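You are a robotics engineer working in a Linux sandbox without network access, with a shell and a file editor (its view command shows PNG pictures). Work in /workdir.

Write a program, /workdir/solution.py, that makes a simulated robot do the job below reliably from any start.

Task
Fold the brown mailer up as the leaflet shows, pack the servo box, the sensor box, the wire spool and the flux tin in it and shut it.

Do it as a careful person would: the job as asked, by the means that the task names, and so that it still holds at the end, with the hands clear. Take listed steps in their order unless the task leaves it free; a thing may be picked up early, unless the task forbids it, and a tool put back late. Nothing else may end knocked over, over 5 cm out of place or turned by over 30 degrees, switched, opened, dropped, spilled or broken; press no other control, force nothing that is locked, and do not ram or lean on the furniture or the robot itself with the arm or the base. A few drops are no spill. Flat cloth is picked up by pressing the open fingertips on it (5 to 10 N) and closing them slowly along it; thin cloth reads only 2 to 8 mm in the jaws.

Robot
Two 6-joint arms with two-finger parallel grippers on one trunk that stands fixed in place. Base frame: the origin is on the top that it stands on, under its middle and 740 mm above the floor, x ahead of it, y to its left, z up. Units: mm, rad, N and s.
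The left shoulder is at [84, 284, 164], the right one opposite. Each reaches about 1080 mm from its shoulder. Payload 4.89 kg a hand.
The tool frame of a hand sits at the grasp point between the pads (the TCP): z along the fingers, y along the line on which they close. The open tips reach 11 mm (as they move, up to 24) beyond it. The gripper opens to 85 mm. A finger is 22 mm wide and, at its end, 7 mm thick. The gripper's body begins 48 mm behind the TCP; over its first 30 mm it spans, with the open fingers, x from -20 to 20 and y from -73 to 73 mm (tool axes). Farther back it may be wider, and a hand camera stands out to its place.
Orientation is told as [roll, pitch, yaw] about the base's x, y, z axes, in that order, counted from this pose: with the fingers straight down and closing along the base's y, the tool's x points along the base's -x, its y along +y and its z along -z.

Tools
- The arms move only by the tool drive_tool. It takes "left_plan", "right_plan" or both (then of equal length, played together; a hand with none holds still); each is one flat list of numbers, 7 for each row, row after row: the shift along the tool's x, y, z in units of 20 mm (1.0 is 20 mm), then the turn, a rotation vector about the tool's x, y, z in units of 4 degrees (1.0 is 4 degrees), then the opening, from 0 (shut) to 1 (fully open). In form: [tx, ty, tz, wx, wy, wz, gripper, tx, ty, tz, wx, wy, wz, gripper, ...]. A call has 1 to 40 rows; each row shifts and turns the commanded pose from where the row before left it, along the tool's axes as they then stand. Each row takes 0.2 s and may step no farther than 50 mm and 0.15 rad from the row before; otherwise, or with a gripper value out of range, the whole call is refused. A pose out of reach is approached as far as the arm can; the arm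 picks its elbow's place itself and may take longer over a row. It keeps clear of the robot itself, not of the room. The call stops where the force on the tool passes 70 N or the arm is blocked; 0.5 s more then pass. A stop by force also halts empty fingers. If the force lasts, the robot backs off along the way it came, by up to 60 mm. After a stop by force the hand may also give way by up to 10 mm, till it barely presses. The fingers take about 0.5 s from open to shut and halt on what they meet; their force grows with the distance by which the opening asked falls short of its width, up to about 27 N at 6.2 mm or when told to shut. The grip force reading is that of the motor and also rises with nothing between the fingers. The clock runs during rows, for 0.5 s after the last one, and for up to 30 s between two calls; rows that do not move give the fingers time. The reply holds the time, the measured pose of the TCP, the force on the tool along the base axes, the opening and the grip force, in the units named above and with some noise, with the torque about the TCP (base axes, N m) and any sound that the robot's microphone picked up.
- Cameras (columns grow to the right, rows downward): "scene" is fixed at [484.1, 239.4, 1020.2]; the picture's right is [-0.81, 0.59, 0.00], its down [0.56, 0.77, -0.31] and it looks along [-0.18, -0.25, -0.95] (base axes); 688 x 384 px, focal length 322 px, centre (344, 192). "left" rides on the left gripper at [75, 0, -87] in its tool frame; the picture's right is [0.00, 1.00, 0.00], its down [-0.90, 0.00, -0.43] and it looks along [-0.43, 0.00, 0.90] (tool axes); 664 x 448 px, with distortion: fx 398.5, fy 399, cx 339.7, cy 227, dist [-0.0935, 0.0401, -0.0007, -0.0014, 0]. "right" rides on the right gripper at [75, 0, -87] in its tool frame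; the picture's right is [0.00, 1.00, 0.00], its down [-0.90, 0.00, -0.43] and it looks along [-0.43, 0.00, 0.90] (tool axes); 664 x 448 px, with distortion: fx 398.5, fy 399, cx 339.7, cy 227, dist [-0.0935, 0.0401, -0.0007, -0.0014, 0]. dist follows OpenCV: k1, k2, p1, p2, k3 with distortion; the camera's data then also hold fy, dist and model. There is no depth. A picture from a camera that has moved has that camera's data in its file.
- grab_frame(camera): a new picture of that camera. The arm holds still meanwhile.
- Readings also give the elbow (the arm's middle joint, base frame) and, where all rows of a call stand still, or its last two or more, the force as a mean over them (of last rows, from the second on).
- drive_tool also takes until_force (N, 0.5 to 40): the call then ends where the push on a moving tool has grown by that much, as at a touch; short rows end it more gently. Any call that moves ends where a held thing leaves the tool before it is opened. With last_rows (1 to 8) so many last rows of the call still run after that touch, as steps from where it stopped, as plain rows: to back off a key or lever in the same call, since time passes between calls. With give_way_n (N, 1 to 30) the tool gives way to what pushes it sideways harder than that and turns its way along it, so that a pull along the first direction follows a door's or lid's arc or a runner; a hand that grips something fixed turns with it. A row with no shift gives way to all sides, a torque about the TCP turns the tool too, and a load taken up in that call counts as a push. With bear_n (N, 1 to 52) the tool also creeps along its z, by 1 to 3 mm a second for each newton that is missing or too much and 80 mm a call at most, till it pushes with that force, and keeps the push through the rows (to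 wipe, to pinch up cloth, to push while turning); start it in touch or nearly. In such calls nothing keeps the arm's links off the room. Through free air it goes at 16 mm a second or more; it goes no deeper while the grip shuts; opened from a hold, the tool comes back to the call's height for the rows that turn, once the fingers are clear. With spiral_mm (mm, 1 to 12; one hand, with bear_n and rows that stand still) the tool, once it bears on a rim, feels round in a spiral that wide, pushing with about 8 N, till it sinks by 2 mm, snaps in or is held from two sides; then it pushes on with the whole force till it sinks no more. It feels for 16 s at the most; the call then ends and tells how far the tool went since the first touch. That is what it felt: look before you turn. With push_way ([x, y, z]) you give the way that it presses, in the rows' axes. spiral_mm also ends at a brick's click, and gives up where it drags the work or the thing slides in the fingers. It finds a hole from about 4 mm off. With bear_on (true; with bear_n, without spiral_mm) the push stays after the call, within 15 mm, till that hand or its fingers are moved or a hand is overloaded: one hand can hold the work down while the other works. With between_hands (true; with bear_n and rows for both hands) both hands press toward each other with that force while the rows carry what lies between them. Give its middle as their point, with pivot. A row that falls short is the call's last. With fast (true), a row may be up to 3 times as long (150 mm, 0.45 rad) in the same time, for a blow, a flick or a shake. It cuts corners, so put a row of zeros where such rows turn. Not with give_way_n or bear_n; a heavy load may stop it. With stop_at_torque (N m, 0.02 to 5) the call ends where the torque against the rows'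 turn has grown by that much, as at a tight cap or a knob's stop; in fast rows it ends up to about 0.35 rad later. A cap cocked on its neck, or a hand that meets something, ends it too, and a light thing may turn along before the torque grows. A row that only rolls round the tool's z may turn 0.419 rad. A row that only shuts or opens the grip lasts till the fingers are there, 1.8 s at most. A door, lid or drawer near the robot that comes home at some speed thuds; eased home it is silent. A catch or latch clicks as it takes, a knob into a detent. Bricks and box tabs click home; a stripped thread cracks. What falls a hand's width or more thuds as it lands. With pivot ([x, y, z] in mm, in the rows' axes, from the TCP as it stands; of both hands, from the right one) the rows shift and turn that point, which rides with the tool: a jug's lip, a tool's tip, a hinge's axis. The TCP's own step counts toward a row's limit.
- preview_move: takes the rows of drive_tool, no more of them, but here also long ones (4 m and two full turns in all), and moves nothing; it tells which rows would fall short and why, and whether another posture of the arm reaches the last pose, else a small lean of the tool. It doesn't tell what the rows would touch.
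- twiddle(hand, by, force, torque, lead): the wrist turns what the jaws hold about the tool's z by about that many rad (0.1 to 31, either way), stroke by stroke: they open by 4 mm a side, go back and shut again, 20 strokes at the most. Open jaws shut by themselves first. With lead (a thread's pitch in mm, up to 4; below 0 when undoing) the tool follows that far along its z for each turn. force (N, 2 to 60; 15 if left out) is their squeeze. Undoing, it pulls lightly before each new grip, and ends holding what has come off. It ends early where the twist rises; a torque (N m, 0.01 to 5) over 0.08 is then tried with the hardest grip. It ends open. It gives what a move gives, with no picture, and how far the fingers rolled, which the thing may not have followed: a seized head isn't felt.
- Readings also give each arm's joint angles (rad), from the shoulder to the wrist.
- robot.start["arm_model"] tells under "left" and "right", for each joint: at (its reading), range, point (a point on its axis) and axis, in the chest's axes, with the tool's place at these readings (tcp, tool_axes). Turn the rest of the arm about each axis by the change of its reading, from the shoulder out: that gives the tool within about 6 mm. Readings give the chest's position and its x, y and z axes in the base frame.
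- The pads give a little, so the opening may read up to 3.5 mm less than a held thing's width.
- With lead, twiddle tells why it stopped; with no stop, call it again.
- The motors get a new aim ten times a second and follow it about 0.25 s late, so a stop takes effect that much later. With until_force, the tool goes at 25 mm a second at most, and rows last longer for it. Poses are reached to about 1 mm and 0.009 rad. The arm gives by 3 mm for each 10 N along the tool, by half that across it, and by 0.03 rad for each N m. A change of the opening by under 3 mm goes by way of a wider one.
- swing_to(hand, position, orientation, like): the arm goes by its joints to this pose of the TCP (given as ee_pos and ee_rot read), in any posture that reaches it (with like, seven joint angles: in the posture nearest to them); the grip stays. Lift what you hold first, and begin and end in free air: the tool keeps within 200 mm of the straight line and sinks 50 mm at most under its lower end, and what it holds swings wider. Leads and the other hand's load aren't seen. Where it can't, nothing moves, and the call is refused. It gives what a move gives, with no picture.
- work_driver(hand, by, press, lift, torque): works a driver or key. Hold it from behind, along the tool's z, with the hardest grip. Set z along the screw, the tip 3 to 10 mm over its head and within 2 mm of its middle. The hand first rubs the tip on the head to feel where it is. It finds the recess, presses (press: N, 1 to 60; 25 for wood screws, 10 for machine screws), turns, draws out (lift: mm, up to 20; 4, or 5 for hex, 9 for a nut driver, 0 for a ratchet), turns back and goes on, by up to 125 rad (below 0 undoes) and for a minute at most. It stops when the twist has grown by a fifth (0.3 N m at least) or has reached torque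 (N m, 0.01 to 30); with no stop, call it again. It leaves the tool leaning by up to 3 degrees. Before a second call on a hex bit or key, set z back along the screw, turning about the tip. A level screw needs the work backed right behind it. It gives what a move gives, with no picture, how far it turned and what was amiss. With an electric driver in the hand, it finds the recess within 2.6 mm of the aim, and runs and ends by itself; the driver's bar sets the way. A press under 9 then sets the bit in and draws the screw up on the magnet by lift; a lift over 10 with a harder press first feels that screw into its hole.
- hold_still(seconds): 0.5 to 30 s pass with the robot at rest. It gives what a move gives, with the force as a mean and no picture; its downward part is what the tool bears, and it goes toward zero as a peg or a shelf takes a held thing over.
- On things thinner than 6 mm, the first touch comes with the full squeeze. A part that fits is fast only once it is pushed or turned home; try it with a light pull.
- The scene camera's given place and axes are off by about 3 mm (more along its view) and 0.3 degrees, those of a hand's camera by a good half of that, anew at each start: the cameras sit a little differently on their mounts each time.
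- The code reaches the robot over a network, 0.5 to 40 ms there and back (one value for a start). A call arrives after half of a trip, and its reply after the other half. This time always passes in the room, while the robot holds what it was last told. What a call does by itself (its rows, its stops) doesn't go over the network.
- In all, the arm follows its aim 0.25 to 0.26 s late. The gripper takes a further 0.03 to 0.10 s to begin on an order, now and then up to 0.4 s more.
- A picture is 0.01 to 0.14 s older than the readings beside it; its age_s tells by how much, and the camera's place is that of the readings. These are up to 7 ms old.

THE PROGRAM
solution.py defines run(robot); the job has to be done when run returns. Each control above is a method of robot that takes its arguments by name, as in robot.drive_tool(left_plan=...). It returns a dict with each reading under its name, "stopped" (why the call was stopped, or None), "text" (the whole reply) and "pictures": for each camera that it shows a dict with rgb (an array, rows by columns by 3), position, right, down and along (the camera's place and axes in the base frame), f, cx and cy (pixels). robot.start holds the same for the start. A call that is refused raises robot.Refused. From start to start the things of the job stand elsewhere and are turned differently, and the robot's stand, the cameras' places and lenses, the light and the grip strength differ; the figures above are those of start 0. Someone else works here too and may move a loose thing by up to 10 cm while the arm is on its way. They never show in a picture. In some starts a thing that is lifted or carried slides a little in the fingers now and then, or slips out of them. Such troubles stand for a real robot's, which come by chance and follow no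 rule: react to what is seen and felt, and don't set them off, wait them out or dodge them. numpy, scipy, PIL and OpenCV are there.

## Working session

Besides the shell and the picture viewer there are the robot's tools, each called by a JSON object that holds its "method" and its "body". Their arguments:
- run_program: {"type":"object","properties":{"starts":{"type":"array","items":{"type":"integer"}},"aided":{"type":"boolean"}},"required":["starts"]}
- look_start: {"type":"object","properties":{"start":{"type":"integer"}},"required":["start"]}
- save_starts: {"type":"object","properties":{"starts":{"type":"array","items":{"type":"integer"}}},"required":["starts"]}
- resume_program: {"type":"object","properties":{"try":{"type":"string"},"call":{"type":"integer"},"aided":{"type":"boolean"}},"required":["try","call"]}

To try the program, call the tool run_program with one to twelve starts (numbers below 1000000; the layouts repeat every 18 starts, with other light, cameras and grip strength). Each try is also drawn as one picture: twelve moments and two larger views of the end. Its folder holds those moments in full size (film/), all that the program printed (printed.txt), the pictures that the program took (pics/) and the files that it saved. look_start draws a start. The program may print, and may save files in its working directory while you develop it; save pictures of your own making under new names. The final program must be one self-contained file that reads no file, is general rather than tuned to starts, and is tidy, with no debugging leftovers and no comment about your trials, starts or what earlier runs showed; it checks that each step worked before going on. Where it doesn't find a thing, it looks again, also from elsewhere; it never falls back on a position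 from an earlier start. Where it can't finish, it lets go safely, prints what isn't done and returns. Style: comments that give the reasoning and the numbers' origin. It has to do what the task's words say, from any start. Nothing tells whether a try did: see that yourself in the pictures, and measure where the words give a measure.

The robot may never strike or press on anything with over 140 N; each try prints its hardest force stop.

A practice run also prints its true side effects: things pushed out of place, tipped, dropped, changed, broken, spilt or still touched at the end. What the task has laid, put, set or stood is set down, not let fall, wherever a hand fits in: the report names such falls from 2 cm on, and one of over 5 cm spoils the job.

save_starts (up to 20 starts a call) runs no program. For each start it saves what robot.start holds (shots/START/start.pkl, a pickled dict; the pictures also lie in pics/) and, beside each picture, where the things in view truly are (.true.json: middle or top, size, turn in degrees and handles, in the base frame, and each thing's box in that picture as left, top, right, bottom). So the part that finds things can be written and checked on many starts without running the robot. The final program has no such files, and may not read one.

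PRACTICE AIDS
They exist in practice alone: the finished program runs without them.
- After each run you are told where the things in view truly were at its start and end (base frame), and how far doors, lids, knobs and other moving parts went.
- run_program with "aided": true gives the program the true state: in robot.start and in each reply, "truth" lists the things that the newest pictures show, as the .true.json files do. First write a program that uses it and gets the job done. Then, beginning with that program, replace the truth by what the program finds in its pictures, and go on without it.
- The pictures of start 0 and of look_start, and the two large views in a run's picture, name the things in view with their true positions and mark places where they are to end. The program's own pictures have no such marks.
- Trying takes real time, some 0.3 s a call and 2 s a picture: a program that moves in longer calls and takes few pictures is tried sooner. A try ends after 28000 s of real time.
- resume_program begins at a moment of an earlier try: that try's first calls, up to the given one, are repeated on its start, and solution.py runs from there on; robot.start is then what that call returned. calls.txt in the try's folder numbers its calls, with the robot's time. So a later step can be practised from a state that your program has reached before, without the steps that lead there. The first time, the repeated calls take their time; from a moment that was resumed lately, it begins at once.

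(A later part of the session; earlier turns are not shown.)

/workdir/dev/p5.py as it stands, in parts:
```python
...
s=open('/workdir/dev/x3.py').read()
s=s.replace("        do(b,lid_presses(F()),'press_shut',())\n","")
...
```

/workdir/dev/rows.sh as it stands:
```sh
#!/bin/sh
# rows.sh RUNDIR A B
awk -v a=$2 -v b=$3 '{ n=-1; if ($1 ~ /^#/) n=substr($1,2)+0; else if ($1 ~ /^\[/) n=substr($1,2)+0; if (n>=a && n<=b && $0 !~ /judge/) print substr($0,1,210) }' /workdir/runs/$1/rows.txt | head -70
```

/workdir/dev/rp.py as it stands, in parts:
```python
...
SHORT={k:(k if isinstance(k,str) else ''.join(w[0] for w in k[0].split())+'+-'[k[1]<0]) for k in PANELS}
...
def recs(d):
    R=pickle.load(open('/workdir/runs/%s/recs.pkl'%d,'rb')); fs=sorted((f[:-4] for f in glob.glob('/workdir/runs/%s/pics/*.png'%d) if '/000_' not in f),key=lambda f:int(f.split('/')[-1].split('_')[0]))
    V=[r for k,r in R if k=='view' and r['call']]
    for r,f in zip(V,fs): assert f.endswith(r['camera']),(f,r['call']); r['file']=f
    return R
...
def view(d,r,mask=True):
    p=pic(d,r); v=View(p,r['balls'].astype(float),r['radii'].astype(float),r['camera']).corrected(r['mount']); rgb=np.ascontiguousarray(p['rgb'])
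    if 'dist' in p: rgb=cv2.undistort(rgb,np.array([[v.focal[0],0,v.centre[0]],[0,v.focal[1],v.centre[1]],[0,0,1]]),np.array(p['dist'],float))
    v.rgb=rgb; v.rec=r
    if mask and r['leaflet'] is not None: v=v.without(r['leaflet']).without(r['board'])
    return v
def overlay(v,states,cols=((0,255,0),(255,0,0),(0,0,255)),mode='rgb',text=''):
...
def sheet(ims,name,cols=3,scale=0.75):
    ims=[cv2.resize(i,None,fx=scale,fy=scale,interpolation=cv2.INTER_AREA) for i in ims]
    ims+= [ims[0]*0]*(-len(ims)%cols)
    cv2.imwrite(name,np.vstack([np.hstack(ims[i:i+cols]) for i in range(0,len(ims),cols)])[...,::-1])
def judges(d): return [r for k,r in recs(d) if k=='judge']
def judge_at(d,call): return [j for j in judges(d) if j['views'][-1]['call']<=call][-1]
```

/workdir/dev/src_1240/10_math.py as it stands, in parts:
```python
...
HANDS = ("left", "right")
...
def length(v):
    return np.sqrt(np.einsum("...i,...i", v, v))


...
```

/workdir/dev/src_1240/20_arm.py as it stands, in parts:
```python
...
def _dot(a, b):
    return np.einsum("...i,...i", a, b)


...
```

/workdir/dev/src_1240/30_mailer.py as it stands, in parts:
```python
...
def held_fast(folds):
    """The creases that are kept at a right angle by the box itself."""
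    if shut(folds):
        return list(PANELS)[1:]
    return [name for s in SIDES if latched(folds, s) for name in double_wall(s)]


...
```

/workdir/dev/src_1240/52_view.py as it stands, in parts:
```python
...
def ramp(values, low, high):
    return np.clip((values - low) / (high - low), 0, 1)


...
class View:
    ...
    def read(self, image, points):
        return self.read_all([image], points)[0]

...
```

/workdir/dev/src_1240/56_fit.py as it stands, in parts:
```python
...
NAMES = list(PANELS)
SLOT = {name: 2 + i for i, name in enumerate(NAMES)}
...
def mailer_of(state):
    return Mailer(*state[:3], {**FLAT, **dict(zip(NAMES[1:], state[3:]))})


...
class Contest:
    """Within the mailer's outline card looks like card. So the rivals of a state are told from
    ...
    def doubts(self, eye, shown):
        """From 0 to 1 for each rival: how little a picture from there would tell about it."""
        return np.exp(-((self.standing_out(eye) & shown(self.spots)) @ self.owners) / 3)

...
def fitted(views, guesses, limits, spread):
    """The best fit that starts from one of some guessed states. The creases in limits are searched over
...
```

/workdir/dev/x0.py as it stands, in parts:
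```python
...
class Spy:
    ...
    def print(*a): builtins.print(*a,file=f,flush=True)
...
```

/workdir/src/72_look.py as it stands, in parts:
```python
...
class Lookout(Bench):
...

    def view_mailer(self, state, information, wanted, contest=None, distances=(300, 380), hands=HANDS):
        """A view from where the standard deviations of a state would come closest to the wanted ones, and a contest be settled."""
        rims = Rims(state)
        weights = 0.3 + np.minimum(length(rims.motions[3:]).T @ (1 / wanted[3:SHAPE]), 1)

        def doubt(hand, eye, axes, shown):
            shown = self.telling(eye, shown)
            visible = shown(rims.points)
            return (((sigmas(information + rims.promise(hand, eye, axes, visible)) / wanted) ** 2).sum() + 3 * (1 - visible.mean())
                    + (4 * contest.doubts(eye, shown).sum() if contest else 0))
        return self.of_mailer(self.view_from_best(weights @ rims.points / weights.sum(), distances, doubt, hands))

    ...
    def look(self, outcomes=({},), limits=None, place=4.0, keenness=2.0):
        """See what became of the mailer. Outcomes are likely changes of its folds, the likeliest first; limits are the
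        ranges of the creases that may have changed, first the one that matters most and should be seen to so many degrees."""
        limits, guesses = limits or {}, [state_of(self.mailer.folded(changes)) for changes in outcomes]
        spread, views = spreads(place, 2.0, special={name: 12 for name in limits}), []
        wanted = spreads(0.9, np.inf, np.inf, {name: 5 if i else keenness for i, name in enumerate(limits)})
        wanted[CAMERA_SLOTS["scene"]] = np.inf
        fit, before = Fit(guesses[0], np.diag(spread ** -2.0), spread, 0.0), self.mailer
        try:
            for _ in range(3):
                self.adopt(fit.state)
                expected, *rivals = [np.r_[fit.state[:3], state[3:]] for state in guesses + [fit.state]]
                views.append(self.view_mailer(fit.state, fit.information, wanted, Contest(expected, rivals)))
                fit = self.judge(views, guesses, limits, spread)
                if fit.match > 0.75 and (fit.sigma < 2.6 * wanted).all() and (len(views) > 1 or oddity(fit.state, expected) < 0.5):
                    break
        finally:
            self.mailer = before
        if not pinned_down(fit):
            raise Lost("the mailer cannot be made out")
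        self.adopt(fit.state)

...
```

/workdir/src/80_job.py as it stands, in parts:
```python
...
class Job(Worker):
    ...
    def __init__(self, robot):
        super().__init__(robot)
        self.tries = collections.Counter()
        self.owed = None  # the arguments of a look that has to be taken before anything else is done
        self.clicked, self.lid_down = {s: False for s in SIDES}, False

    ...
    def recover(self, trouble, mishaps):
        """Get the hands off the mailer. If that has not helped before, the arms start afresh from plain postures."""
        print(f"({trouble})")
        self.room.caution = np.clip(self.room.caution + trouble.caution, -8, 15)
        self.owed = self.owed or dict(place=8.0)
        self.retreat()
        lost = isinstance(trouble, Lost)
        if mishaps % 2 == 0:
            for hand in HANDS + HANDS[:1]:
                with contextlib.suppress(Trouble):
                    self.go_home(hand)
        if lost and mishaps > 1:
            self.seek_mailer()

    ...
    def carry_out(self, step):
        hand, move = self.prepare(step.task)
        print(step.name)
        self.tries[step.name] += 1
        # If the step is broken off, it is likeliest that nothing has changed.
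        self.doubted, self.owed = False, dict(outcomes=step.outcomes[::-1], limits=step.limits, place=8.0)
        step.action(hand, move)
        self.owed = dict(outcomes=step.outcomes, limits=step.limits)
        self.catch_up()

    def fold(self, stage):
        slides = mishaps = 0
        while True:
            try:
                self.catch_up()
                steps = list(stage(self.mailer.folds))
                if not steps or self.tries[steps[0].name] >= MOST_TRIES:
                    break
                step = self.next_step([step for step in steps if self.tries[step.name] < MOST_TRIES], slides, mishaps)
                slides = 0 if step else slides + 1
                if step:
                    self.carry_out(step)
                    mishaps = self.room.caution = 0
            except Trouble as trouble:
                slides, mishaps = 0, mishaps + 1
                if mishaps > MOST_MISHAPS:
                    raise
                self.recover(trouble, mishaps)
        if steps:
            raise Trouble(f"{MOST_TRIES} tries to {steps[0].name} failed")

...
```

```bash
cd /workdir; cat src/56_fit.py
```

```text
# ---------------------------------------------------------------------------- fitting the mailer
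# A state is x, y, one angle for each panel (that of the floor is the mailer's yaw), and for each
# camera the shift and the turn by which it sits otherwise on its mount than it is thought to.
NAMES = list(PANELS)
SLOT = {name: 2 + i for i, name in enumerate(NAMES)}
SHAPE = 2 + len(NAMES)
CAMERA_SLOTS = {camera: SHAPE + 6 * i + np.arange(6) for i, camera in enumerate(HANDS + ("scene",))}
CREASE_AXES = np.array([EZ if parent is None else (way[1], -way[0], 0) for parent, _, way, _ in PANELS.values()])
LABEL_CORNER = np.array([-220, -120])


def state_of(mailer):
    return np.r_[mailer.place, [mailer.folds[name] for name in NAMES[1:]], np.zeros(18)]


def mailer_of(state):
    return Mailer(*state[:3], {**FLAT, **dict(zip(NAMES[1:], state[3:]))})


def spreads(place, creases, hand_cameras=0.1, special=()):
    """Standard deviations for a state. Cameras are rated against the scene camera's 3 mm and 0.3 degrees."""
    spread = np.r_[place, place, place / 2.5, np.full(SHAPE - 3, creases),
                   np.outer([hand_cameras, hand_cameras, 1], [3, 3, 3, 0.3, 0.3, 0.3]).ravel()]
    for name, value in dict(special).items():
        spread[SLOT[name]] = value
    return spread


def panel_frames(states):
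    """The origins and axes that fold_up gives the panels, for an array of states."""
    axes = Rotation.from_rotvec((np.radians(states[:, 2:SHAPE, None]) * CREASE_AXES).reshape(-1, 3)).as_matrix()
    axes = axes.reshape(len(states), len(NAMES), 3, 3)
    origins = np.full(axes.shape[:3], CARD / 2)
    origins[:, 0, :2] = states[:, :2]
    for i, (parent, crease, _, _) in enumerate(PANELS.values()):
        if parent:
            j = NAMES.index(parent)
            axes[:, i] = axes[:, j] @ axes[:, i]
            origins[:, i] = origins[:, j] + (axes[:, j] - axes[:, i]) @ [*crease, 0]
    return origins, axes


def _labels():
    """Which panel each square mm of the blank belongs to."""
    points = np.stack(np.meshgrid(*[np.arange(n) + 0.5 for n in (440, 402)], [0], indexing="ij"), -1)[:, :, 0]
    points += [*LABEL_CORNER, CARD / 2]
    labels = np.full(points.shape[:2], -1, np.int8)
    for i, slab in enumerate(fold_up(FLAT).values()):
        labels[slab.distance(points) < 0] = i
    return labels


LABELS = _labels()


def label_at(x, y):
    return LABELS[(x - LABEL_CORNER[0]).clip(0, 439).astype(int), (y - LABEL_CORNER[1]).clip(0, 401).astype(int)]


class Spots:
    """Points on the panels, each with a way along its rim and one out over it."""

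    def __init__(self, rows):
        rows = np.array(rows, float)
        self.panel, self.cut = rows[:, 0].astype(int), rows[:, 7] > 0
        self.vectors = np.dstack([rows[:, 1:7].reshape(-1, 3, 2), np.zeros((len(rows), 3))])
        self.first = np.searchsorted(self.panel, np.arange(len(NAMES) + 1))

    def placed(self, origins, axes):
        """The points, both their ways and their panels' normals, for arrays of panel frames."""
        vectors = np.concatenate([self.vectors[a:b] @ np.swapaxes(axes[:, i, None], -1, -2)
                                  for i, (a, b) in enumerate(zip(self.first, self.first[1:]))], 1)
        return origins[:, self.panel] + vectors[:, :, 0], vectors[:, :, 1], vectors[:, :, 2], axes[..., 2][:, self.panel]


def _rim_spots(spacing):
    rows = []
    for i, (name, slab) in enumerate(fold_up(FLAT).items()):
        kin = [NAMES.index(other) for other in NAMES if PANELS[other][0] == name or PANELS[name][0] == other]
        for a, b, out in zip(slab.outline, np.roll(slab.outline, -1, 0), slab.normals):
            count = max(round(length(b - a) / spacing), 1)
            for x, y in a + np.outer((np.arange(count) + 0.5) / count, b - a):
                notch, tab = name == "front" and abs(x) < 14 and y < -100, abs(x) > INNER_END - 1 and 15 < abs(y) < 45
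                if not notch and not tab:
                    rows.append((i, x, y, *unit(b - a), *out, label_at(*([x, y] + 1.5 * out)) not in kin))
    return Spots(rows)


def _face_spots(spacing):
    grid = np.array(list(itertools.product(np.arange(-210, 211, spacing), np.arange(-105, 277, spacing))), float)
    return Spots([(i, x, y, 1, 0, 0, 1, 0) for i in range(len(NAMES)) for x, y in grid[label_at(*grid.T) == i]])


RIMS, FACES = _rim_spots(13.0), _face_spots(20)


def card_met(eye, points, origins, axes):
    """At what multiple of their distance the rays through some points first meet card (or infinity), for arrays of panel frames."""
    seen_from = np.einsum("bpi,bpij->jbp", eye - origins, axes).astype(np.float32)[:, :, None]
    ways = (points - eye).astype(np.float32) @ np.transpose(axes, (3, 0, 2, 1)).astype(np.float32)
    with np.errstate(divide="ignore", invalid="ignore"):
        share = np.nan_to_num(-seen_from[2] / ways[2]).clip(-9, 9)
    met = (label_at(*(seen_from[:2] + share * ways[:2])) == np.arange(len(NAMES))) & (share > 0)
    return np.where(met, share, np.inf).min(-1)


class Contest:
    """Within the mailer's outline card looks like card. So the rivals of a state are told from
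    it by those spots of their own that have moved and would stand out against the room."""

    def __init__(self, state, rivals):
        origins, axes = panel_frames(np.array([state, *rivals]))
        spots = FACES.placed(origins, axes)[0]
        moved = length(spots[1:] - spots[0]) > 15
        self.frames, self.spots, self.owners = (origins[:1], axes[:1]), spots[1:][moved], np.eye(len(rivals))[np.nonzero(moved)[0]]
        self.inset = self.spots + 8 * unit(spots[0].mean(0) - self.spots)

    def standing_out(self, eye):
        return np.isinf(card_met(eye, self.inset[None], *self.frames)[0])

    def doubts(self, eye, shown):
        """From 0 to 1 for each rival: how little a picture from there would tell about it."""
        return np.exp(-((self.standing_out(eye) & shown(self.spots)) @ self.owners) / 3)

    def refuted(self, view):
        brown, _, free = view.read_card(self.spots)
        seen = free * self.standing_out(view.eye)
        return seen * (1 - brown) @ self.owners > np.maximum(0.6 * seen @ self.owners, 1.8)


class Sighting:
    """How the rims lie before an eye, for arrays of panel frames: the outermost line of each, the way
    across it, and whether it shows against the room (clear) or as a cut edge against other card (inner)."""

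    def __init__(self, eye, origins, axes):
        points, along, out, normals = RIMS.placed(origins, axes)
        rays = points - eye
        self.range = length(rays)
        across = np.cross(along, rays / self.range[..., None])
        self.weight = length(across)
        self.across = across * (np.where(_dot(across, out) < 0, -1, 1) / (self.weight + 1e-9))[..., None]
        facing = _dot(normals, self.across)
        self.corner = points + normals * (CARD / 2 * np.sign(facing))[..., None]
        self.cut_width = CARD * np.abs(facing) * (_dot(out, rays) < 0)
        behind = (card_met(eye, self.corner + 3.5 * self.across, origins, axes) - 1) * self.range  # for a ray that just misses the rim
        self.clear = np.isinf(behind)
        self.inner = ~self.clear & (behind > -3) & RIMS.cut


def face_evidence(views, origins, axes):
    """How much of the card, in spots, lies on brown and how much on other colours."""
    points, _, _, normals = FACES.placed(origins, axes)
    on_brown = off_brown = 0
    for view in views:
        brown, _, free = view.read_card(points)
        seen = free * np.abs(_dot(normals, unit(points - view.eye)))
        on_brown, off_brown = on_brown + _dot(seen, brown), off_brown + _dot(seen, 1 - brown)
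    return on_brown, off_brown


def stray_share(views, state):
    on_brown, off_brown = face_evidence(views, *panel_frames(state[None]))
    return off_brown[0] / (on_brown[0] + off_brown[0] + 10)


def likeness(views, states, reach=3.5):
    """Scores of states: each rim counts for them where it shows within this reach, and against them where it does not."""
    frames = panel_frames(states)
    total = -1.5 * face_evidence(views, *frames)[1]
    for view in views:
        seen = Sighting(view.eye, *frames)
        inside, outside, middle = [view.read_card(seen.corner + by[..., None] * seen.across)
                                   for by in (np.array(-reach), np.array(reach), -seen.cut_width / 2)]
        signs = seen.clear * (inside[0] - outside[0] - 0.35) + seen.inner * (ramp(middle[1], 0.03, 0.13) - 0.4)
        total += (signs * seen.weight * np.minimum(inside[2], outside[2])).sum(1)
    return total


class Rims:
    """The rim spots for one state, and how they move for a unit of each of its numbers."""
    ERROR = 3.0  # mm for one spot; the errors along a rim go together, so it is set well above the scatter

    def __init__(self, state):
        origins, axes = panel_frames(state + 0.01 * np.eye(SHAPE + 1, len(state), -1))
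        points = RIMS.placed(origins, axes)[0]
        self.frames, self.points, self.motions = (origins[:1], axes[:1]), points[0], (points[1:] - points[0]) / 0.01

    def slopes(self, camera, eye, axes, across):
        """How far each spot seems to move across its rim for a unit of each number of the state."""
        slopes = np.zeros((SHAPE + 18, len(across)))
        slopes[:SHAPE] = _dot(self.motions, across)
        slopes[CAMERA_SLOTS[camera]] = -np.vstack([axes @ across.T, np.radians(axes @ np.cross(self.points - eye, across).T)])
        return slopes

    def promise(self, camera, eye, axes, shown):
        """The information that a picture from there would bring, if it showed these spots."""
        seen = Sighting(eye, *self.frames)
        slopes = self.slopes(camera, eye, axes, seen.across[0])
        return slopes * (shown * seen.weight[0] * (seen.clear[0] + 0.25 * seen.inner[0]) / self.ERROR ** 2) @ slopes.T

    def measure(self, view, reach):
        """The normal equations that pull the spots onto the nearest edges in a picture, and
        how much of the outline was found there and how much should have been."""
        seen = Sighting(view.eye, *self.frames)
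        use = np.flatnonzero(seen.clear[0] | seen.inner[0])
        clear, across, pixel = seen.clear[0, use], seen.across[0, use], np.median(seen.range) / view.focal[0]
        step = max(0.5, pixel / 2)
        offsets = np.arange(-3 - int(1.5 * reach / step), 4 + int(1.5 * reach / step)) * step
        middle = seen.corner[0, use] - across * (~clear * seen.cut_width[0, use] / 2)[:, None]
        brown, contrast, free = view.read_card(middle[:, None] + offsets[:, None] * across[:, None])
        signs, offsets = np.where(clear[:, None], brown[:, :-4] - brown[:, 4:], np.sqrt(contrast[:, 2:-2] / 0.2)), offsets[2:-2]
        peak = (signs * np.exp(-0.5 * (offsets / (1.5 * reach)) ** 2)).argmax(1)
        height = signs[np.arange(len(use)), peak]
        near = np.maximum(signs - 0.7 * height[:, None], 0) * (np.abs(offsets - offsets[peak, None]) < 4.1 * step)
        miss = near @ offsets / (near.sum(1) + 1e-9)
        shown = seen.weight[0, use] * (free.min(1) > 0.9)
        trust = ramp(height, 0.4, 0.65) / (1 + (miss / (0.6 * reach)) ** 2)
        weight = shown * trust * np.where(clear, 1, 0.4) / (self.ERROR ** 2 + (2 * pixel) ** 2)
        slopes = self.slopes(view.camera, view.eye, view.axes, seen.across[0])[:, use]
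        return (slopes * weight @ slopes.T, slopes @ (weight * miss),
                (shown * clear) @ np.column_stack([ramp(height, 0.3, 0.5), np.ones(len(use))]))


Fit = collections.namedtuple("Fit", "state information sigma match")


def sigmas(information):
    return np.sqrt(np.diag(np.linalg.inv(information)))


def refined(views, state, expected, spread, reaches=(6, 4, 2.5, 2)):
    """Gauss-Newton steps against a prior. A fit's match is the share of its outline that the pictures bear out."""
    for reach in reaches:
        rims = Rims(state)
        matrix, pull, found = map(sum, zip(*[rims.measure(view.corrected(state[CAMERA_SLOTS[view.camera]]), reach) for view in views]))
        matrix = matrix + np.diag(spread ** -2.0)
        state = state + np.linalg.solve(matrix, pull + (expected - state) / spread ** 2)
    return Fit(state, matrix, sigmas(matrix), (found[0] + 3) / (found[1] + 3))


PRIOR = 2.5  # a panel that is seen edge-on can gain about this much likeness in each picture by chance


def oddity(states, expected):
    """From 0 to 1: how far the folds of some states are from the expected ones."""
    return np.minimum(np.abs(states - expected)[..., 3:SHAPE].max(-1) / 40, 1)


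def scanned(views, state, name, limits):
    """The state with the best angle for one crease; a panel that hangs on it may turn along or keep its direction."""
    slot, options = SLOT[name], []
    child = [SLOT[other] for other in NAMES if PANELS[other][0] == name and PANELS[other][2] == PANELS[name][2]]
    lever = length(Rims(state).motions[slot]).max()  # mm for a degree
    for angle in np.r_[state[slot], np.arange(limits[name][0], limits[name][1] + 1, 5 / lever)]:
        options.append(state.copy())
        options[-1][slot] = angle
        if child and NAMES[child[0] - 2] in limits and abs(angle - state[slot]) < 25:
            options.append(options[-1].copy())
            options[-1][child] -= angle - state[slot]
    options = np.array(options)
    return options[np.argmax(likeness(views, options) - PRIOR * len(views) * oddity(options, state))]


def fitted(views, guesses, limits, spread):
    """The best fit that starts from one of some guessed states. The creases in limits are searched over
    their whole ranges, all else only within the prior's spread."""
    fits = []
    for guess in guesses:
        fast = [SLOT[name] for name in held_fast(mailer_of(guess).folds)]
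        loose = [name for name in NAMES if name in limits and SLOT[name] not in fast]
        guess, own_spread = guess.copy(), spread.copy()
        guess[fast], own_spread[fast] = 90, 0.05
        state = guess.copy()
        state[:3] = refined(views, guess, guess, spreads(spread[0], 0.01), (8, 5)).state[:3]
        for name in loose * min(len(loose), 2):
            state = scanned(views, state, name, limits)
        searched = np.isin(np.arange(len(state)), [SLOT[name] for name in loose])
        fits.append(refined(views, state, np.where(searched, state, guess), own_spread))
    states = np.array([fit.state for fit in fits])
    return fits[np.argmax(likeness(views, states, 2.5) - PRIOR * len(views) * oddity(states, guesses[0]))]


def borne_out(views, fit, match):
    return fit.match > match and stray_share(views, fit.state) < 0.15


def pinned_down(fit):
    """Nothing speaks against a place that the pictures do not show at all, but nothing for it either."""
    return fit.match > 0.55 and fit.sigma[:2].max() < 3.5


def refitted(views, wider_views, fit, guesses, limits, spread):
    """A fit that the pictures do not bear out is weighed against two others: that a panel of the long
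    chain was knocked, and that someone has moved the mailer. They have to be clearly better."""
    knocked = {name: fit.state[SLOT[name]] + np.array([-28, 20]) for name in ("back", "lid", "tuck")}
    loose, far = spread.copy(), np.r_[10, 10, 4, spread[3:]]
    loose[[SLOT[name] for name in knocked]] = 12
    steps = np.arange(-120, 121, 12.0)
    shifts = np.array(list(itertools.product(steps, steps, np.arange(-24, 25, 8.0))))
    fits = [fit, fitted(views, [fit.state], {**knocked, **limits}, loose),
            fitted(views, [relocated(wider_views, guess, guess[:3] + shifts) for guess in guesses[:2]], limits, far)]
    scores = likeness(wider_views, np.array([fit.state for fit in fits]), 4.5)
    return fits[np.argmax(np.where([True] + [other.match > 0.62 for other in fits[1:]], scores - [0, 4, 6], -np.inf))]


def relocated(views, state, places, tries=3):
    """The state at or near that one of some places where the mailer best fits the pictures."""
    def states(places):
        return np.column_stack([places, np.tile(state[3:], (len(places), 1))])

    spots = FACES.placed(*panel_frames(states(np.zeros((1, 3)))))[0][0, ::2]
    scores = np.zeros(len(places))
    for some, view in itertools.product(np.array_split(np.arange(len(places)), len(places) // 500 + 1), views):
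        scores[some] += view.read((view.brown - 0.7) * view.free, placed(places[some], spots)[0]).sum(1)
    starts = []
    for _ in range(tries):
        starts.append(places[scores.argmax()])
        scores[length((places - starts[-1]) * [1, 1, 2]) < 30] = -np.inf
    return states(max((climb(lambda p: likeness(views, states(p), 7.0), start, (6, 6, 3), 2) for start in starts),
                      key=lambda found: found[1])[0][None])[0]
```

```bash
cd /workdir; grep "judge" runs/052_start62/log.txt | sed -n 7,32p | cut -c1-150; cat > /tmp/a.py <<'E'
exec(open('/workdir/dev/rp.py').read())
d='052_start62'; ims=[]
for c in (88,217,241):
    j=judge_at(d,c)
    for r in j['views']: ims.append(overlay(view(d,r),[j['truth'],j['state']],text=str(r['call'])))
sheet(ims,'/tmp/s.png',3,0.8)
E
python3 /tmp/a.py
```

```text
[34 t64]       judge [34] right match 0.99 stray 0.00 sig [1.2 0.8 0.3] [] 0.0s
[47 t94]       judge [46] right match 0.99 stray 0.00 sig [1.1 0.7 0.2] [] 0.5s
[69 t136]       judge [69] left match 0.98 stray 0.00 sig [1.7 1.2 0.5] [5.9] 0.0s
[71 t137]       judge [69, 71] left match 0.98 stray 0.01 sig [1.3 0.9 0.3] [4.2] 0.0s
[88 t173]       judge [87] right match 1.00 stray 0.01 sig [1.2 0.8 0.2] [] 0.4s
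[102 t201]       judge [101] right match 1.00 stray 0.01 sig [1.2 0.8 0.3] [] 0.5s
[125 t242]       judge [125] right match 0.93 stray 0.01 sig [1.8 1.3 0.4] [3.9] 0.0s
[135 t272]       judge [135] right match 0.98 stray 0.02 sig [1.9 0.9 0.3] [1.6, 3.1, 2.9] 0.1s
[167 t325]       judge [167] right match 0.87 stray 0.00 sig [1.4 1.1 0.4] [] 0.0s
[187 t371]       judge [186] right match 0.69 stray 0.00 sig [1.8 1.4 0.4] [3.3, 4.7] 1.0s
[190 t374]       judge [186, 189] right match 0.68 stray 0.00 sig [1.3 1.1 0.3] [2.4, 3.4] 1.7s
[193 t377]       judge [186, 189, 192] right match 0.68 stray 0.00 sig [1.1 0.9 0.3] [2.0, 2.8] 2.5s
[215 t435]       judge [215] right match 0.89 stray 0.00 sig [1.8 0.9 0.4] [1.1, 1.7, 3.1, 3.6, 3.2] 0.3s
[217 t436]       judge [215, 217] right match 0.90 stray 0.00 sig [1.4 0.7 0.3] [0.8, 1.2, 2.2, 2.6, 2.3] 0.5s
[239 t488]       judge [238] right match 0.80 stray 0.00 sig [2.  0.9 0.4] [1.0, 1.6, 5.0, 3.0, 3.2] 1.3s
[241 t491]       judge [238, 241] right match 0.86 stray 0.01 sig [1.3 0.8 0.3] [0.8, 1.6, 4.3, 2.5, 3.0] 0.5s
[246 t504]       judge [245] right match 0.77 stray 0.01 sig [1.7 0.9 0.3] [] 0.5s
[254 t534]       judge [253] right match 0.79 stray 0.01 sig [1.7 0.9 0.2] [] 0.5s
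[257 t538]       judge [256] right match 0.79 stray 0.01 sig [1.7 0.9 0.2] [] 0.5s
[265 t566]       judge [264] right match 0.78 stray 0.01 sig [1.6 0.9 0.2] [] 0.6s
[268 t570]       judge [267] right match 0.78 stray 0.01 sig [1.7 0.9 0.2] [] 0.4s
[276 t595]       judge [275] right match 0.79 stray 0.01 sig [1.6 0.9 0.2] [] 0.5s
[279 t601]       judge [278] right match 0.78 stray 0.01 sig [1.6 0.9 0.2] [] 0.5s
[287 t626]       judge [286] right match 0.79 stray 0.01 sig [1.7 0.9 0.2] [] 0.5s
[319 t707]       judge [319] right match 0.82 stray 0.00 sig [2.1 1.  0.4] [1.0, 1.6, 2.6, 3.4, 3.4] 0.3s
[321 t709]       judge [319, 321] right match 0.91 stray 0.01 sig [1.4 0.8 0.3] [0.9, 1.7, 4.4, 2.6, 2.7] 0.5s
```

View /tmp/s.png

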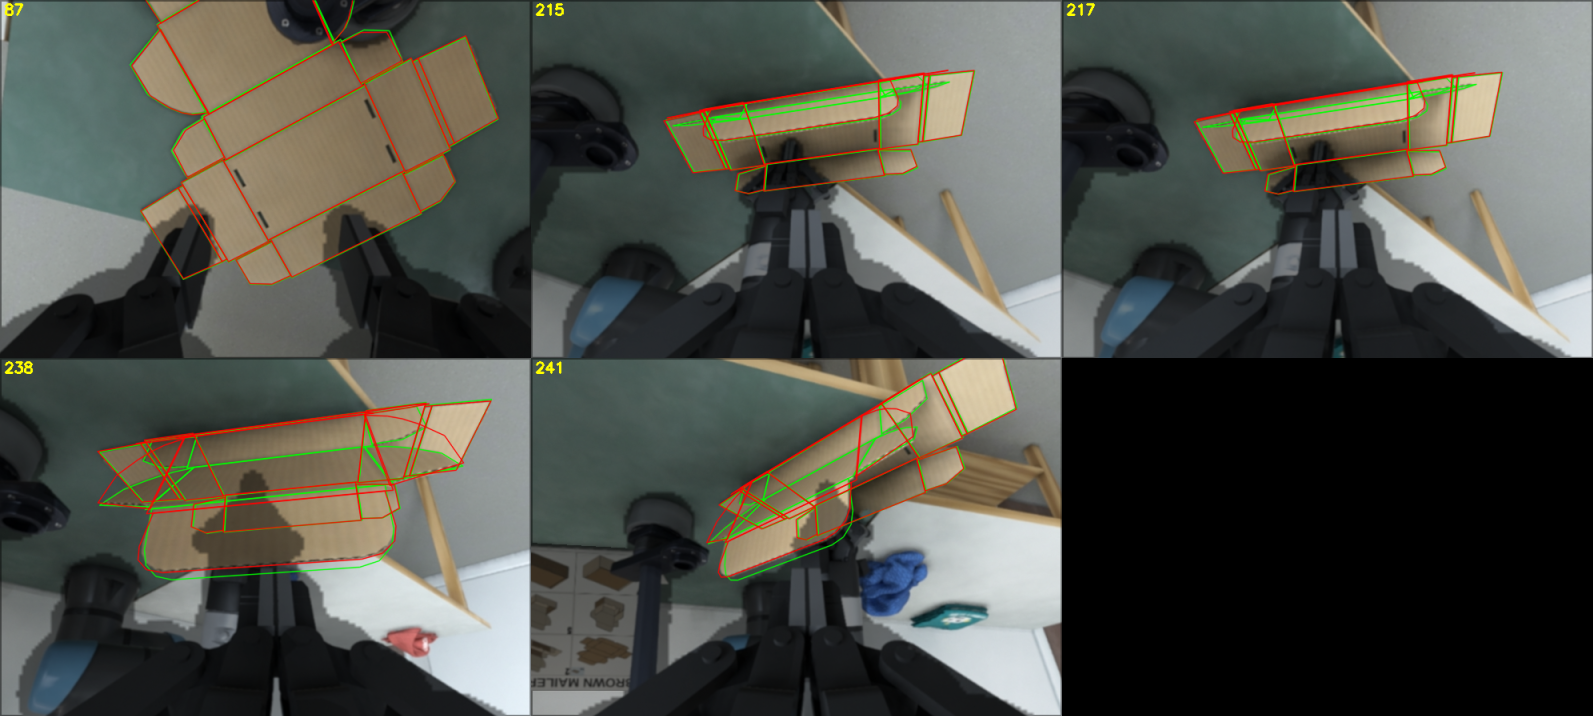

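```bash
cd /workdir; cat > dev/evfit.py <<'E'
exec(open('/workdir/dev/rp.py').read())
import multiprocessing as mp
VAR=sys.argv[1:]
src=open('/workdir/src/56_fit.py').read()
def variant(v):
    s=src
    if v!='0':
        lo,hi,inner=map(float,v.split(','))
        s=s.replace("        self.clear = np.isinf(behind)\n","        self.clear = np.isinf(behind)\n        self.broad = ramp(np.abs(_dot(normals, rays)) / self.range, %f, %f)\n"%(lo,hi))
        s=s.replace("signs = seen.clear * (inside","signs = seen.clear * seen.broad * (inside")
        if inner: s=s.replace("+ seen.inner * (ramp","+ seen.inner * seen.broad * (ramp")
    exec(s[s.index('class Sighting'):s.index('class Rims')],globals())
def one(d):
    out=[]; J=judges(d); V={}
    for j in J:
        if not j['limits'] or j['truth'] is None: continue
        vs=[V.setdefault(r['call'],None) or view(d,r) for r in j['views']]; V={v.rec['call']:v for v in vs}
        sl=[SLOT[n] for n in j['limits']]; fast=held_fast(mailer_of(j['truth']).folds); sl=[SLOT[n] for n in j['limits'] if n not in fast or n[0]=='outer']; row=[]
        if not sl: continue
        for v in VAR:
            variant(v); f=fitted(vs,j['guesses'],j['limits'],j['spread']); e=(f.state-j['truth'])[sl]; row.append((np.abs(e).max(),SHORT[NAMES[sl[np.abs(e).argmax()]-2]],abs(e[0])))
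        out.append((d,[r['call'] for r in j['views']],row))
    return out
ds=sorted(d.split('/')[-2] for d in glob.glob('/workdir/runs/05*/recs.pkl'))
with mp.Pool(2) as P: R=sum(P.map(one,ds,1),[])
for d,c,row in R:
    if max(r[0] for r in row)>11: print(d,c,*['%s%.0f'%(r[1],r[0]) for r in row])
E=np.array([[r[0] for r in row] for _,_,row in R]); print(len(E),(E>11).sum(0),(E>7).sum(0),E.mean(0)*10)
E=np.array([[r[2] for r in row] for _,_,row in R]); print(len(E),(E>11).sum(0),(E>5).sum(0),E.mean(0)*10)
E
time timeout 560 python3 dev/evfit.py 0 0.03,0.15,0 0.05,0.25,0 0.05,0.25,1
```

```text
051_start73 [165] tuck2 tuck2 tuck2 tuck25
051_start83 [122] lid8 be-16 be-16 be-16
051_start83 [538] w-1 w-1 w-1 w-19
052_start59 [150] back3 back3 back3 tuck20
052_start62 [186] back10 back10 tuck12 tuck12
052_start62 [215] lid23 tuck12 tuck12 tuck12
052_start62 [215, 217] lid23 tuck12 tuck12 tuck12
052_start62 [238] back30 lid2 be-2 be-2
052_start62 [238, 241] lid46 tuck10 tuck10 tuck10
052_start62 [319] back32 tuck23 tuck23 tuck23
052_start62 [319, 321] lid34 tuck27 tuck27 tuck29
184 [6 5 6 9] [15 14 13 18] [31.3 26.2 26.6 30.5]
184 [6 0 0 1] [12  7  8  8] [22.3 14.9 15.1 16.7]
real	0m48.455s
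user	1m29.041s
sys	0m0.341s
```

```bash
cd /workdir; cat > /tmp/e.py <<'E'
from dev.sub import *
sub('src/56_fit.py',"""        self.clear = np.isinf(behind)
""","""        self.clear = np.isinf(behind)
        self.broad = ramp(np.abs(_dot(normals, rays)) / self.range, 0.03, 0.18)  # 0 for a panel that is seen edge-on
""")
sub('src/56_fit.py',"signs = seen.clear * (inside","signs = seen.clear * seen.broad * (inside")
sub('src/56_fit.py','''and against them where it does not."""''','''and against them where it does not.
    A panel that is seen edge-on has no say, for it could lay all its rims on an edge that belongs to another one."""''')
sub('src/56_fit.py',"PRIOR = 2.5  # a panel that is seen edge-on can gain about this much likeness in each picture by chance","PRIOR = 2.5  # a wrong state can gain about this much likeness in each picture by chance")
sub('src/72_look.py','''distances=(300, 380), hands=HANDS):
        """A view from where the standard deviations of a state would come closest to the wanted ones, and a contest be settled."""''','''distances=(300, 380), hands=HANDS, earlier=()):
        """A view from where the standard deviations of a state would come closest to the wanted ones, and a contest be settled.
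        One from the same side as an earlier one would only repeat its mistakes."""''')
sub('src/72_look.py','''                    + (4 * contest.doubts(eye, shown).sum() if contest else 0))''','''                    + (4 * contest.doubts(eye, shown).sum() if contest else 0)
                    + 3 * sum(ramp(length(eye - view.eye), 160, 40) for view in earlier))''')
sub('src/72_look.py','wanted, Contest(expected, rivals)))','wanted, Contest(expected, rivals), earlier=views))')
sub('src/80_job.py','''        self.owed = self.owed or dict(place=8.0)
''','''        # Trouble that comes again may be due to a wrong reading of what the last step did.
        again = dict(outcomes=[{}] + self.last_step.outcomes[:1], limits=self.last_step.limits) if self.last_step and mishaps > 1 else {}
        self.owed = self.owed or dict(place=8.0, **again)
''')
sub('src/80_job.py','''        self.tries[step.name] += 1
''','''        self.tries[step.name] += 1
        self.last_step = step
''')
sub('src/80_job.py','self.tries = collections.Counter()','self.tries, self.last_step = collections.Counter(), None')
sub('src/80_job.py','''        slides = mishaps = 0
        while True:''','''        slides = mishaps = 0
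        while True:''')
E
PYTHONPATH=. python3 /tmp/e.py; grep -n "def ramp" -A4 src/*.py; grep -n "raise the left side" -B3 -A6 runs/052_start62/log.txt | grep -v judge | cut -c1-200; grep -B6 -A6 "^\[254" runs/052_start68/log.txt | cut -c1-200
```

```text
src/52_view.py:6:def ramp(values, low, high):
src/52_view.py-7-    return np.clip((values - low) / (high - low), 0, 1)
src/52_view.py-8-
src/52_view.py-9-
src/52_view.py-10-def hidden(eye, rays, balls, radii):
146-[420 t940]     look err [ 0.3 -0.8  0.5] front=90(+0) fe-=90(+1) 
147-[422 t942]     glance m1.00 s0.02 moved [-0.  -0.1  0. ] err [ 0.2 -0.9  0.5]  
148-[423 t942]   prepared right [-220.8  -21.8   41.3] [ 45.7  40.7 -79.1] hold (array([ 28. , -56.4,  51.8]), array([   0.,    0., -100.])) cpu 74 real 663 mem 244
149:[423 t942] raise the left side
152-[435 t968]     look err [ 1.1 -0.8  0.1] o-=0(+1) 
153-[437 t972]     glance m0.98 s0.02 moved [-0.2  0.1 -0.1] err [ 1.1 -0.5 -0. ]  
154-[438 t972]   prepared right [-221.1  -21.8   40.6] [ 45.7  40.7 -79.1] hold (array([ 28. , -56.4,  51.8]), array([   0.,    0., -100.])) cpu 74 real 689 mem 244
155:[438 t972] raise the left side
158-[450 t1003]     look err [ 0.5 -1.3 -0.1] o-=0(+1) 
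159-[452 t1007]     glance m0.98 s0.02 moved [-0.   0.2 -0.1] err [ 0.6 -1.1 -0.2]  
160-[453 t1007]   prepared right [-221.3  -21.8   40.2] [ 45.7  40.7 -79.1] hold (array([ 28. , -56.4,  51.8]), array([   0.,    0., -100.])) cpu 75 real 720 mem 244
161:[453 t1007] raise the left side
163-[463 t1031]     look err [ 0.8 -0.6  0.3] o-=46(+3) 
164-[463 t1031]   slide left clamp [-220.   117.3   54.3] [-248.     5.3   99.3] 5
165-[471 t1046]     glance m1.00 s0.03 moved [ 0.1  0.8 -0.2] err [-0.2 -2.1  0.1]  
[238 t522]     glance m0.90 s0.00 moved [-0.7  0.8  0. ] err [-1.8  0.4  0. ]  
[239 t522]   prepared right [-142.7   74.7   35.4] [ 64.3  -0.  -76.6] hold (array([ 50. , -56.4,  51.8]), array([   0.,    0., -100.])) cpu 27 real 320 mem 245
[239 t522] fold the left back ear
[246 t548]       judge [246] right match 0.88 stray 0.03 sig [1.2 1.3 0.4] [4.3, 1.8] 0.1s
[246 t548]     look err [-1.4  0.6 -0. ] back=71(+1) be-=87(+5) 
[246 t548]   slide left clamp [-124.5 -211.4   38. ] [ 211.5 -127.4  293. ] 17
[254 t564]     glance m0.86 s0.01 moved [-0.5  0.3  0.1] err [-0.8  0.3  0.1] fe+=13(-25) be-=86(+5) BAD
[261 t582]     glance m1.00 s0.00 moved [0.4 0.3 0. ] err [-0.4 -0.5  0.1] fe+=13(-25) be-=86(+5) BAD
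[262 t582]   prepared right [139.4  73.3  36.9] [-64.3   0.  -76.6] hold (array([-50. , -56.4,  51.8]), array([   0.,    0., -100.])) cpu 29 real 367 mem 245
[262 t582] fold the right back ear
[269 t609]       judge [269] right match 0.94 stray 0.00 sig [1.  1.4 0.5] [4.2, 3.1] 0.1s
[269 t609]     look err [ 0.3 -1.2  0. ] back=70(+0) fe+=13(-25) be+=87(+2) be-=86(+5) BAD
[269 t609]   slide left clamp [ 211.  -127.7  -67. ] [ 267.  -155.7  -52. ] 3
```

```bash
cd /workdir; dev/rows.sh 052_start62 423 461; dev/rows.sh 052_start68 246 256; grep -n "def side_raises" -A22 src/60_moves.py
```

```text
[423 t942]   prepared right [-220.8  -21.8   41.3] [ 45.7  40.7 -79.1] hold (array([ 28. , -56.4,  51.8]), array([   0.,    0., -100.])) cpu 74 real 663 mem 244
[423 t942] raise the left side
 #424 r t945 [-235.9  -22.4   41.6] F [ 0.2  0.6 -0.3] w0.0  H [ 0.2 -0.3 -0.5] [-0.2  0.9] -1   
 #425 l t947 [ 34.7 -56.5  59.2] F [1.1 0.7 0.2] w3.0 o-=0 H [-0.1  1.   0.1] [4.  0.2] -1   
 #426 r t948 [-220.   -21.6   41.9] F [-0.   0.7 -0.1] w0.0  H [ 0.4 -0.1 -0.7] [ 3.2 -0.4] -1   
 #427 l t949 [ 27.2 -57.   58.6] F [ 8.6 -0.  22.4] w3.0 o-=0 H [-0.6  0.3 -0.3] [-1.8 -0.3] -1   
 #428 r t956 [-102.9  -20.3  128.7] F [-0.3  0.2 -0.8] w0.0  H [ 5.6 -0.1 19.6] [-1.8 -0.3] -1   
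 #429 r t960 [-102.4  -20.1  128.8] F [ 0.1  0.  -0. ] w0.0  H [ 3.6  0.6 17.3] [-3.2 -0.1] -1   
 #430 r t962 [-187.6  -22.3   98.5] F [ 0.2 -0.8  0.5] w0.0  H [ 4.3  0.5 20.3] [-3.2 -0.1] -1   
 #431 r t963 [-204.   -51.6  159. ] F [0.1 0.1 0. ] w0.0  H [ 3.3  0.6 16.9] [-3.2 -0.1] -1   
 #432 r t966 [-129.5  -30.3  306.4] F [ 0.  -0.1  0.1] w0.0 lid=-24 H [ 2.7  0.4 17.3] [-3.2 -0.1] -1   
 #434 r t968 [-150.7   28.3  291.9] F [-0.3 -0.2 -0.2] w0.0  H [ 2.2 -0.1 16.8] [-1.2  0.7] -0   
[435 t968]     look err [ 1.1 -0.8  0.1] o-=0(+1) 
 #436 r t972 [-264.2  -47.4   89.5] F [ 0.2 -0.2  0.1] w0.0  H [ 2.5 -0.  19.9] [-1.1  0.8] -0   
[437 t972]     glance m0.98 s0.02 moved [-0.2  0.1 -0.1] err [ 1.1 -0.5 -0. ]  
[438 t972]   prepared right [-221.1  -21.8   40.6] [ 45.7  40.7 -79.1] hold (array([ 28. , -56.4,  51.8]), array([   0.,    0., -100.])) cpu 74 real 689 mem 244
[438 t972] raise the left side
 #439 r t975 [-236.7  -23.2   41.9] F [ 0.1  0.5 -0.8] w0.0  H [ 2.7  0.7 17.9] [-1.1  0.5] 0   
 #440 l t976 [ 36.  -55.9  61.5] F [-1.8 -0.9  8.4] w3.0 o+=4 H [-0.1  0.5 -0.3] [2.5 0.7] 0 4  
 #441 r t977 [-221.4  -22.3   42.6] F [-1.5 -0.2 -0.3] w0.0 o-=0 H [-1.8 -0.4  7.4] [2.5 0.7] 0 4  
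 #442 l t979 [ 30.7 -56.4  57. ] F [ 6.7  1.5 17.4] w3.0 o+=0 o-=0 t-=0 H [ 0.6 -0.5  0.2] [1.1 0.9] 0   
 #443 r t986 [-102.5  -20.   128.6] F [ 1.5 -0.4 -0.1] w0.0  H [ 3.   1.1 13. ] [0.3 0.3] 0   
 #444 r t989 [-102.6  -20.   128.7] F [ 0.   0.1 -0.1] w0.0  H [ 2.4  0.5 18.8] [0.3 0.3] 0   
 #445 r t992 [-188.5  -21.7   98.7] F [-0.4  0.1  0. ] w0.0  H [ 2.   1.1 11.2] [0.3 0.3] 0   
 #446 r t993 [-204.7  -49.8  160.4] F [0.4 0.4 1.4] w0.0  H [ 2.7  0.9 13.3] [0.3 0.3] 0   
 #447 r t996 [-145.1   28.4  306.3] F [-0.1 -0.1  0.2] w0.0  H [ 1.7  0.6 16.8] [0.3 0.3] 0   
 #449 r t1003 [-148.9    2.8  291. ] F [-0.3 -0.3 -0.1] w0.0  H [ 1.5  1.3 15.4] [-0.9  0.7] 0   
[450 t1003]     look err [ 0.5 -1.3 -0.1] o-=0(+1) 
 #451 r t1007 [-264.6  -46.9   89.5] F [-0.2 -0.5 -0.1] w0.0  H [ 2.9  1.4 15.8] [-0.5  1.3] 0   
[452 t1007]     glance m0.98 s0.02 moved [-0.   0.2 -0.1] err [ 0.6 -1.1 -0.2]  
[453 t1007]   prepared right [-221.3  -21.8   40.2] [ 45.7  40.7 -79.1] hold (array([ 28. , -56.4,  51.8]), array([   0.,    0., -100.])) cpu 75 real 720 mem 244
[453 t1007] raise the left side
 #454 r t1010 [-238.   -21.8   40.6] F [-0.  -0.3 -0.3] w0.0  H [ 2.1  0.5 15.4] [-0.6  1.1] 0   
 #455 l t1011 [ 35.8 -54.9  62.4] F [-0.7 -0.5  5.6] w3.0 o+=5 H [-0.3 -0.4 -1.1] [0.8 0.9] 0 6  
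 #456 r t1012 [-224.   -21.    42.1] F [-6.8  1.7  2. ] w0.0 o+=2 o-=4 t-=4 i-=3 H [ 7.7 -1.8  0. ] [6.6 1.4] 0 3  
 #457 l t1014 [ 31.7 -55.1  55.8] F [12.4 -0.6 14.4] w3.0 o+=0 o-=6 t-=10 i-=9 H [-5.9  0.5  1.7] [2.2 0.7] 0   
 #458 r t1021 [-104.8  -19.8  129.3] F [-0.3 -0.7  0.4] w0.0 o-=87 t-=7 i-=6 H [ 3.8 -0.2 13.2] [-0.6  1.1] 0   
 #459 r t1024 [-104.8  -19.8  129.4] F [-0.7  0.   0.1] w0.0 o-=87 H [ 2.8 -0.8  6.7] [-0.6  1.1] 0   
 #460 r t1027 [-189.7  -21.3   98.5] F [-0.4  0.2 -0.1] w0.0 o-=46 t-=2 i-=1 H [ 2.2  0.1 13.3] [-0.6  1.1] 0   
 #461 r t1028 [-206.1  -50.   159.4] F [ 0.3 -0.3  0.1] w0.0  H [ 2.8  0.8 12. ] [-0.6  1.1] 0   
[246 t548]     look err [-1.4  0.6 -0. ] back=71(+1) be-=87(+5) 
[246 t548]   slide left clamp [-124.5 -211.4   38. ] [ 211.5 -127.4  293. ] 17
 #247 r t550 [-123.2   29.1  390.1] F [ 0.1 -0.3  0.3] w0.4  H [-0.5 -0.8  0.4] [ 1.4 -0.6] 0   
 #248 l t558 [ 249.4 -173.    52.8] F [0.2 0.2 0.1] w2.9 front=88 lid=-22 fe+=12 be-=86 H [-0.1 -0.6  0.6] [ 315.9 -140.5] -105 1  
 #249 l t559 [ 249.  -173.    51.8] F [-0.3 -0.  -0.3] w2.9  H [ 0.5 -0.2  0.1] [ 315.9 -140.5] -105 1  
 #250 l t560 [ 48.9 -56.9  51.8] F [-0.2 -0.2  0.1] w26.1 front=87 H [ 0.   0.  -0.3] [ 0.3 -0.7] 0   
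 #251 l t562 [ 49.  -56.6  65.5] F [ 0.3 -0.4  0.1] w26.1  H [ 0.  -0.8  0.7] [ 0.3 -0.7] 0   
 #252 l t563 [ 48.6 -56.3 151.4] F [-0.4 -0.9 -0.1] w26.1  H [ 0.9 -0.9 -0.5] [ 0.3 -0.7] 0   
 #253 l t564 [-49.4 -54.8 150.4] F [-0.8  0.1 -0.1] w26.1  H [-0.1  0.  -1.4] [ 0.3 -0.7] 0   
[254 t564]     glance m0.86 s0.01 moved [-0.5  0.3  0.1] err [-0.8  0.3  0.1] fe+=13(-25) be-=86(+5) BAD
 #256 l t566 [-50.4 -56.   66. ] F [ 0.1 -0.  -0.1] w26.1  H [ 0.  -0.4  0.7] [ 0.8 -0.3] -0   
299:def side_raises(folds, s):
300-    """The side flap comes up about its innermost crease till it meets the ears."""
301-    there = _side_raised(folds, s, 6)
302-    back = stages_of(("inner", s), 14, there[-1][0], sprung_back(there[-1][0], folds), 3)
303-    ways = [((s * INNER_END, y), *[flap_tool(90 - 90 * s, lean, s * sideways, spin) for lean in (30, last_lean)],
304-             abs(sideways) / 12 + abs(y) / 12)
305-            for y, last_lean, sideways, spin in itertools.product((0, -12), (0, 15), (0, 12, 24, -12), (0, 180))]
306-    return sweeps(there + back, len(there) - 1, ways, [("inner", s), ("top", s)])
307-
308-
309-def side_rolls(folds, s):
310-    """The inner finger of the open hand rolls the flap over the ears and down into the box. Pushed close to
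311-    its creases, the flap bends at the first of them as far as it can; as it sinks, the finger drags toward
312-    its rim, which keeps the outer wall drawn in. Then the hand stands astride the double wall."""
313-    top, inner = ("top", s), ("inner", s)
314-    there = [(folds, inner, 14)] + _side_raised(folds, s, 3)
315-    for changes, overlaps, count in (({top: 92, inner: 14}, (14, 28), 5), ({top: 97, inner: 56}, (28, 8), 5)):
316-        there += stages_of(inner, overlaps[0], there[-1][0], changes, count, overlaps[1])
317-    ways = [((s * INNER_END, y), *[turn(EX, sideways) @ tool_axes(camera, lean, 90 - 90 * s) for lean in (first_lean, 0)],
318-             abs(sideways) / 12 + abs(y) / 12)
319-            for y, first_lean, sideways, camera in itertools.product((0, -10), (30, 20), (0, 10, 20, -10), (90, -90))]
320-    moves = []
321-    for move in sweeps(there, len(there) - 1, ways, [], turn_within=3.3, opening=ROLL_OPENING):
```

```bash
cd /workdir; dev/rows.sh 052_start62 403 422 | cut -c1-150; dev/rows.sh 052_start62 463 470 | cut -c1-150;  cat > /tmp/a.py <<'E'
exec(open('/workdir/dev/rp.py').read())
d='052_start62'; ims=[]
for k,r in recs(d):
    if k=='view' and r['call'] in (422,433,435,437,450,452): ims.append(overlay(view(d,r),[],text=str(r['call'])))
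sheet(ims,'/tmp/s.png',3,0.8)
E
python3 /tmp/a.py
```

```text
 #403 l t903 [-28.1 -56.5  66.3] F [0.5 0.6 0.5] w26.1  H [0.4 0.  0. ] [-0.3  0. ] -1   
 #404 l t904 [-27.4 -56.7 151.4] F [-0.4 -0.1 -0.8] w26.1  H [-0.2  0.6 -0.4] [-0.3  0. ] -1   
 #405 l t905 [ 26.1 -56.1 151.3] F [ 0.5 -0.5 -0.1] w26.1  H [ 0.1 -0.2  0.2] [-0.3  0. ] -1   
[406 t905]     glance m1.00 s0.01 moved [ 1.  -1.1 -0.2] err [-0.  -1.5  0.4]  
 #408 l t907 [ 27.8 -56.3  65.5] F [ 0.  -0.6  0.2] w26.1  H [-0.   0.7  0.2] [0.  1.5] -0   
 #409 l t908 [ 27.  -55.6  51.5] F [-0.   0.2 -0. ] w26.1  H [ 0.6 -1.   1. ] [0.  1.5] -0   
 #410 l t910 [ 27.  -55.6  51.5] F [-0.1  0.1 -0.1] w3.0 front=89 o-=0 H [-0.   0.2 -1.1] [0.  1.5] 1   
 #411 r t914 [-162.2  -93.3   89.6] F [ 0.  -0.5 -0. ] w0.0 i-=0 H [ 0.4 -0.9 -0.6] [0.  1.5] -0   
[412 t914]     glance m1.00 s0.00 moved [-0.   0.2  0. ] err [ 0.1 -1.3  0.4]  
[413 t914]   prepared right [-136.9  -77.7   36.5] [ 46.9  -0.  -88.3] hold (array([ 28. , -56.4,  51.8]), array([   0.,    0., -100.])) cpu 73 real 6
[413 t914] fold the left front ear
 #414 r t918 [-135.5  -93.2   37.7] F [-0.1 -0.1 -0.1] w0.0  H [ 0.6 -0.1 -0.1] [-0.1  1.3] -0   
 #415 r t924 [-72.8 -26.3  39.6] F [-0.4  1.3  0.3] w0.0 fe-=151 H [ 0.6 -0.5  0.1] [0.5 0.5] 1   
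 #416 r t934 [-73.  -26.3  39.6] F [-0.4  0.5  0.1] w0.0  H [-0.5  0.3 -0.3] [0.5 0.5] 1   
 #417 r t936 [-127.   -12.6   33.1] F [ 0.2 -0.6 -0.1] w0.0 fe-=89 H [-0.4 -0.  -0.1] [-0.1  1.3] 1   
 #418 r t937 [-161.6  -11.3   95.9] F [ 0.6 -0.2 -0.7] w0.0  H [ 0.2  1.  -0.3] [-0.1  1.3] -0   
 #419 r t940 [-158.5   99.8  269.6] F [-0.1 -0.   0.6] w0.0  H [-0.6  0.9 -0.2] [-0.1  1.3] -0   
[420 t940]     look err [ 0.3 -0.8  0.5] front=90(+0) fe-=90(+1) 
 #421 r t942 [-264.6  -47.3   89.3] F [-0.1 -0.8  0.1] w0.0  H [0.  0.5 0. ] [-0.3  0.8] -1   
[422 t942]     glance m1.00 s0.02 moved [-0.  -0.1  0. ] err [ 0.2 -0.9  0.5]  
[463 t1031]     look err [ 0.8 -0.6  0.3] o-=46(+3) 
[463 t1031]   slide left clamp [-220.   117.3   54.3] [-248.     5.3   99.3] 5
 #464 r t1034 [-205.6  -82.2  314.2] F [ 0.3  0.3 -0.4] w0.0  H [ 0.4 -0.1  7.8] [-0.8  0.7] -0   
 #465 l t1037 [-48.  -60.7  55. ] F [ 1.4  1.1 11.1] w3.2  H [0.  0.1 0.4] [-107.9  -40.6] 44   
 #466 l t1038 [-48.  -60.9  55. ] F [ 2.9  1.5 13. ] w3.2  H [-0.2 -0.2  0.2] [-107.9  -40.6] 45   
 #467 l t1040 [ 29.3 -54.8  55. ] F [ 0.1 -0.   0.2] w26.0 front=87 H [-0.4  0.6 -0.1] [1.  1.9] -0   
 #468 l t1041 [ 28.7 -55.2  66. ] F [ 0.1 -0.9 -0.9] w26.0  H [-0.6 -0.7 -1. ] [1.  1.9] -0   
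 #469 l t1042 [ 30.4 -55.6 151.5] F [ 0.2 -0.1 -0.1] w26.0  H [-0.1  0.4  0.2] [1.  1.9] -0   
 #470 l t1046 [ 89.6 -10.5 146.2] F [ 0.1  0.  -0.2] w23.7  H [-1.  -0.9 -0.5] [1.  1.9] -0   
```

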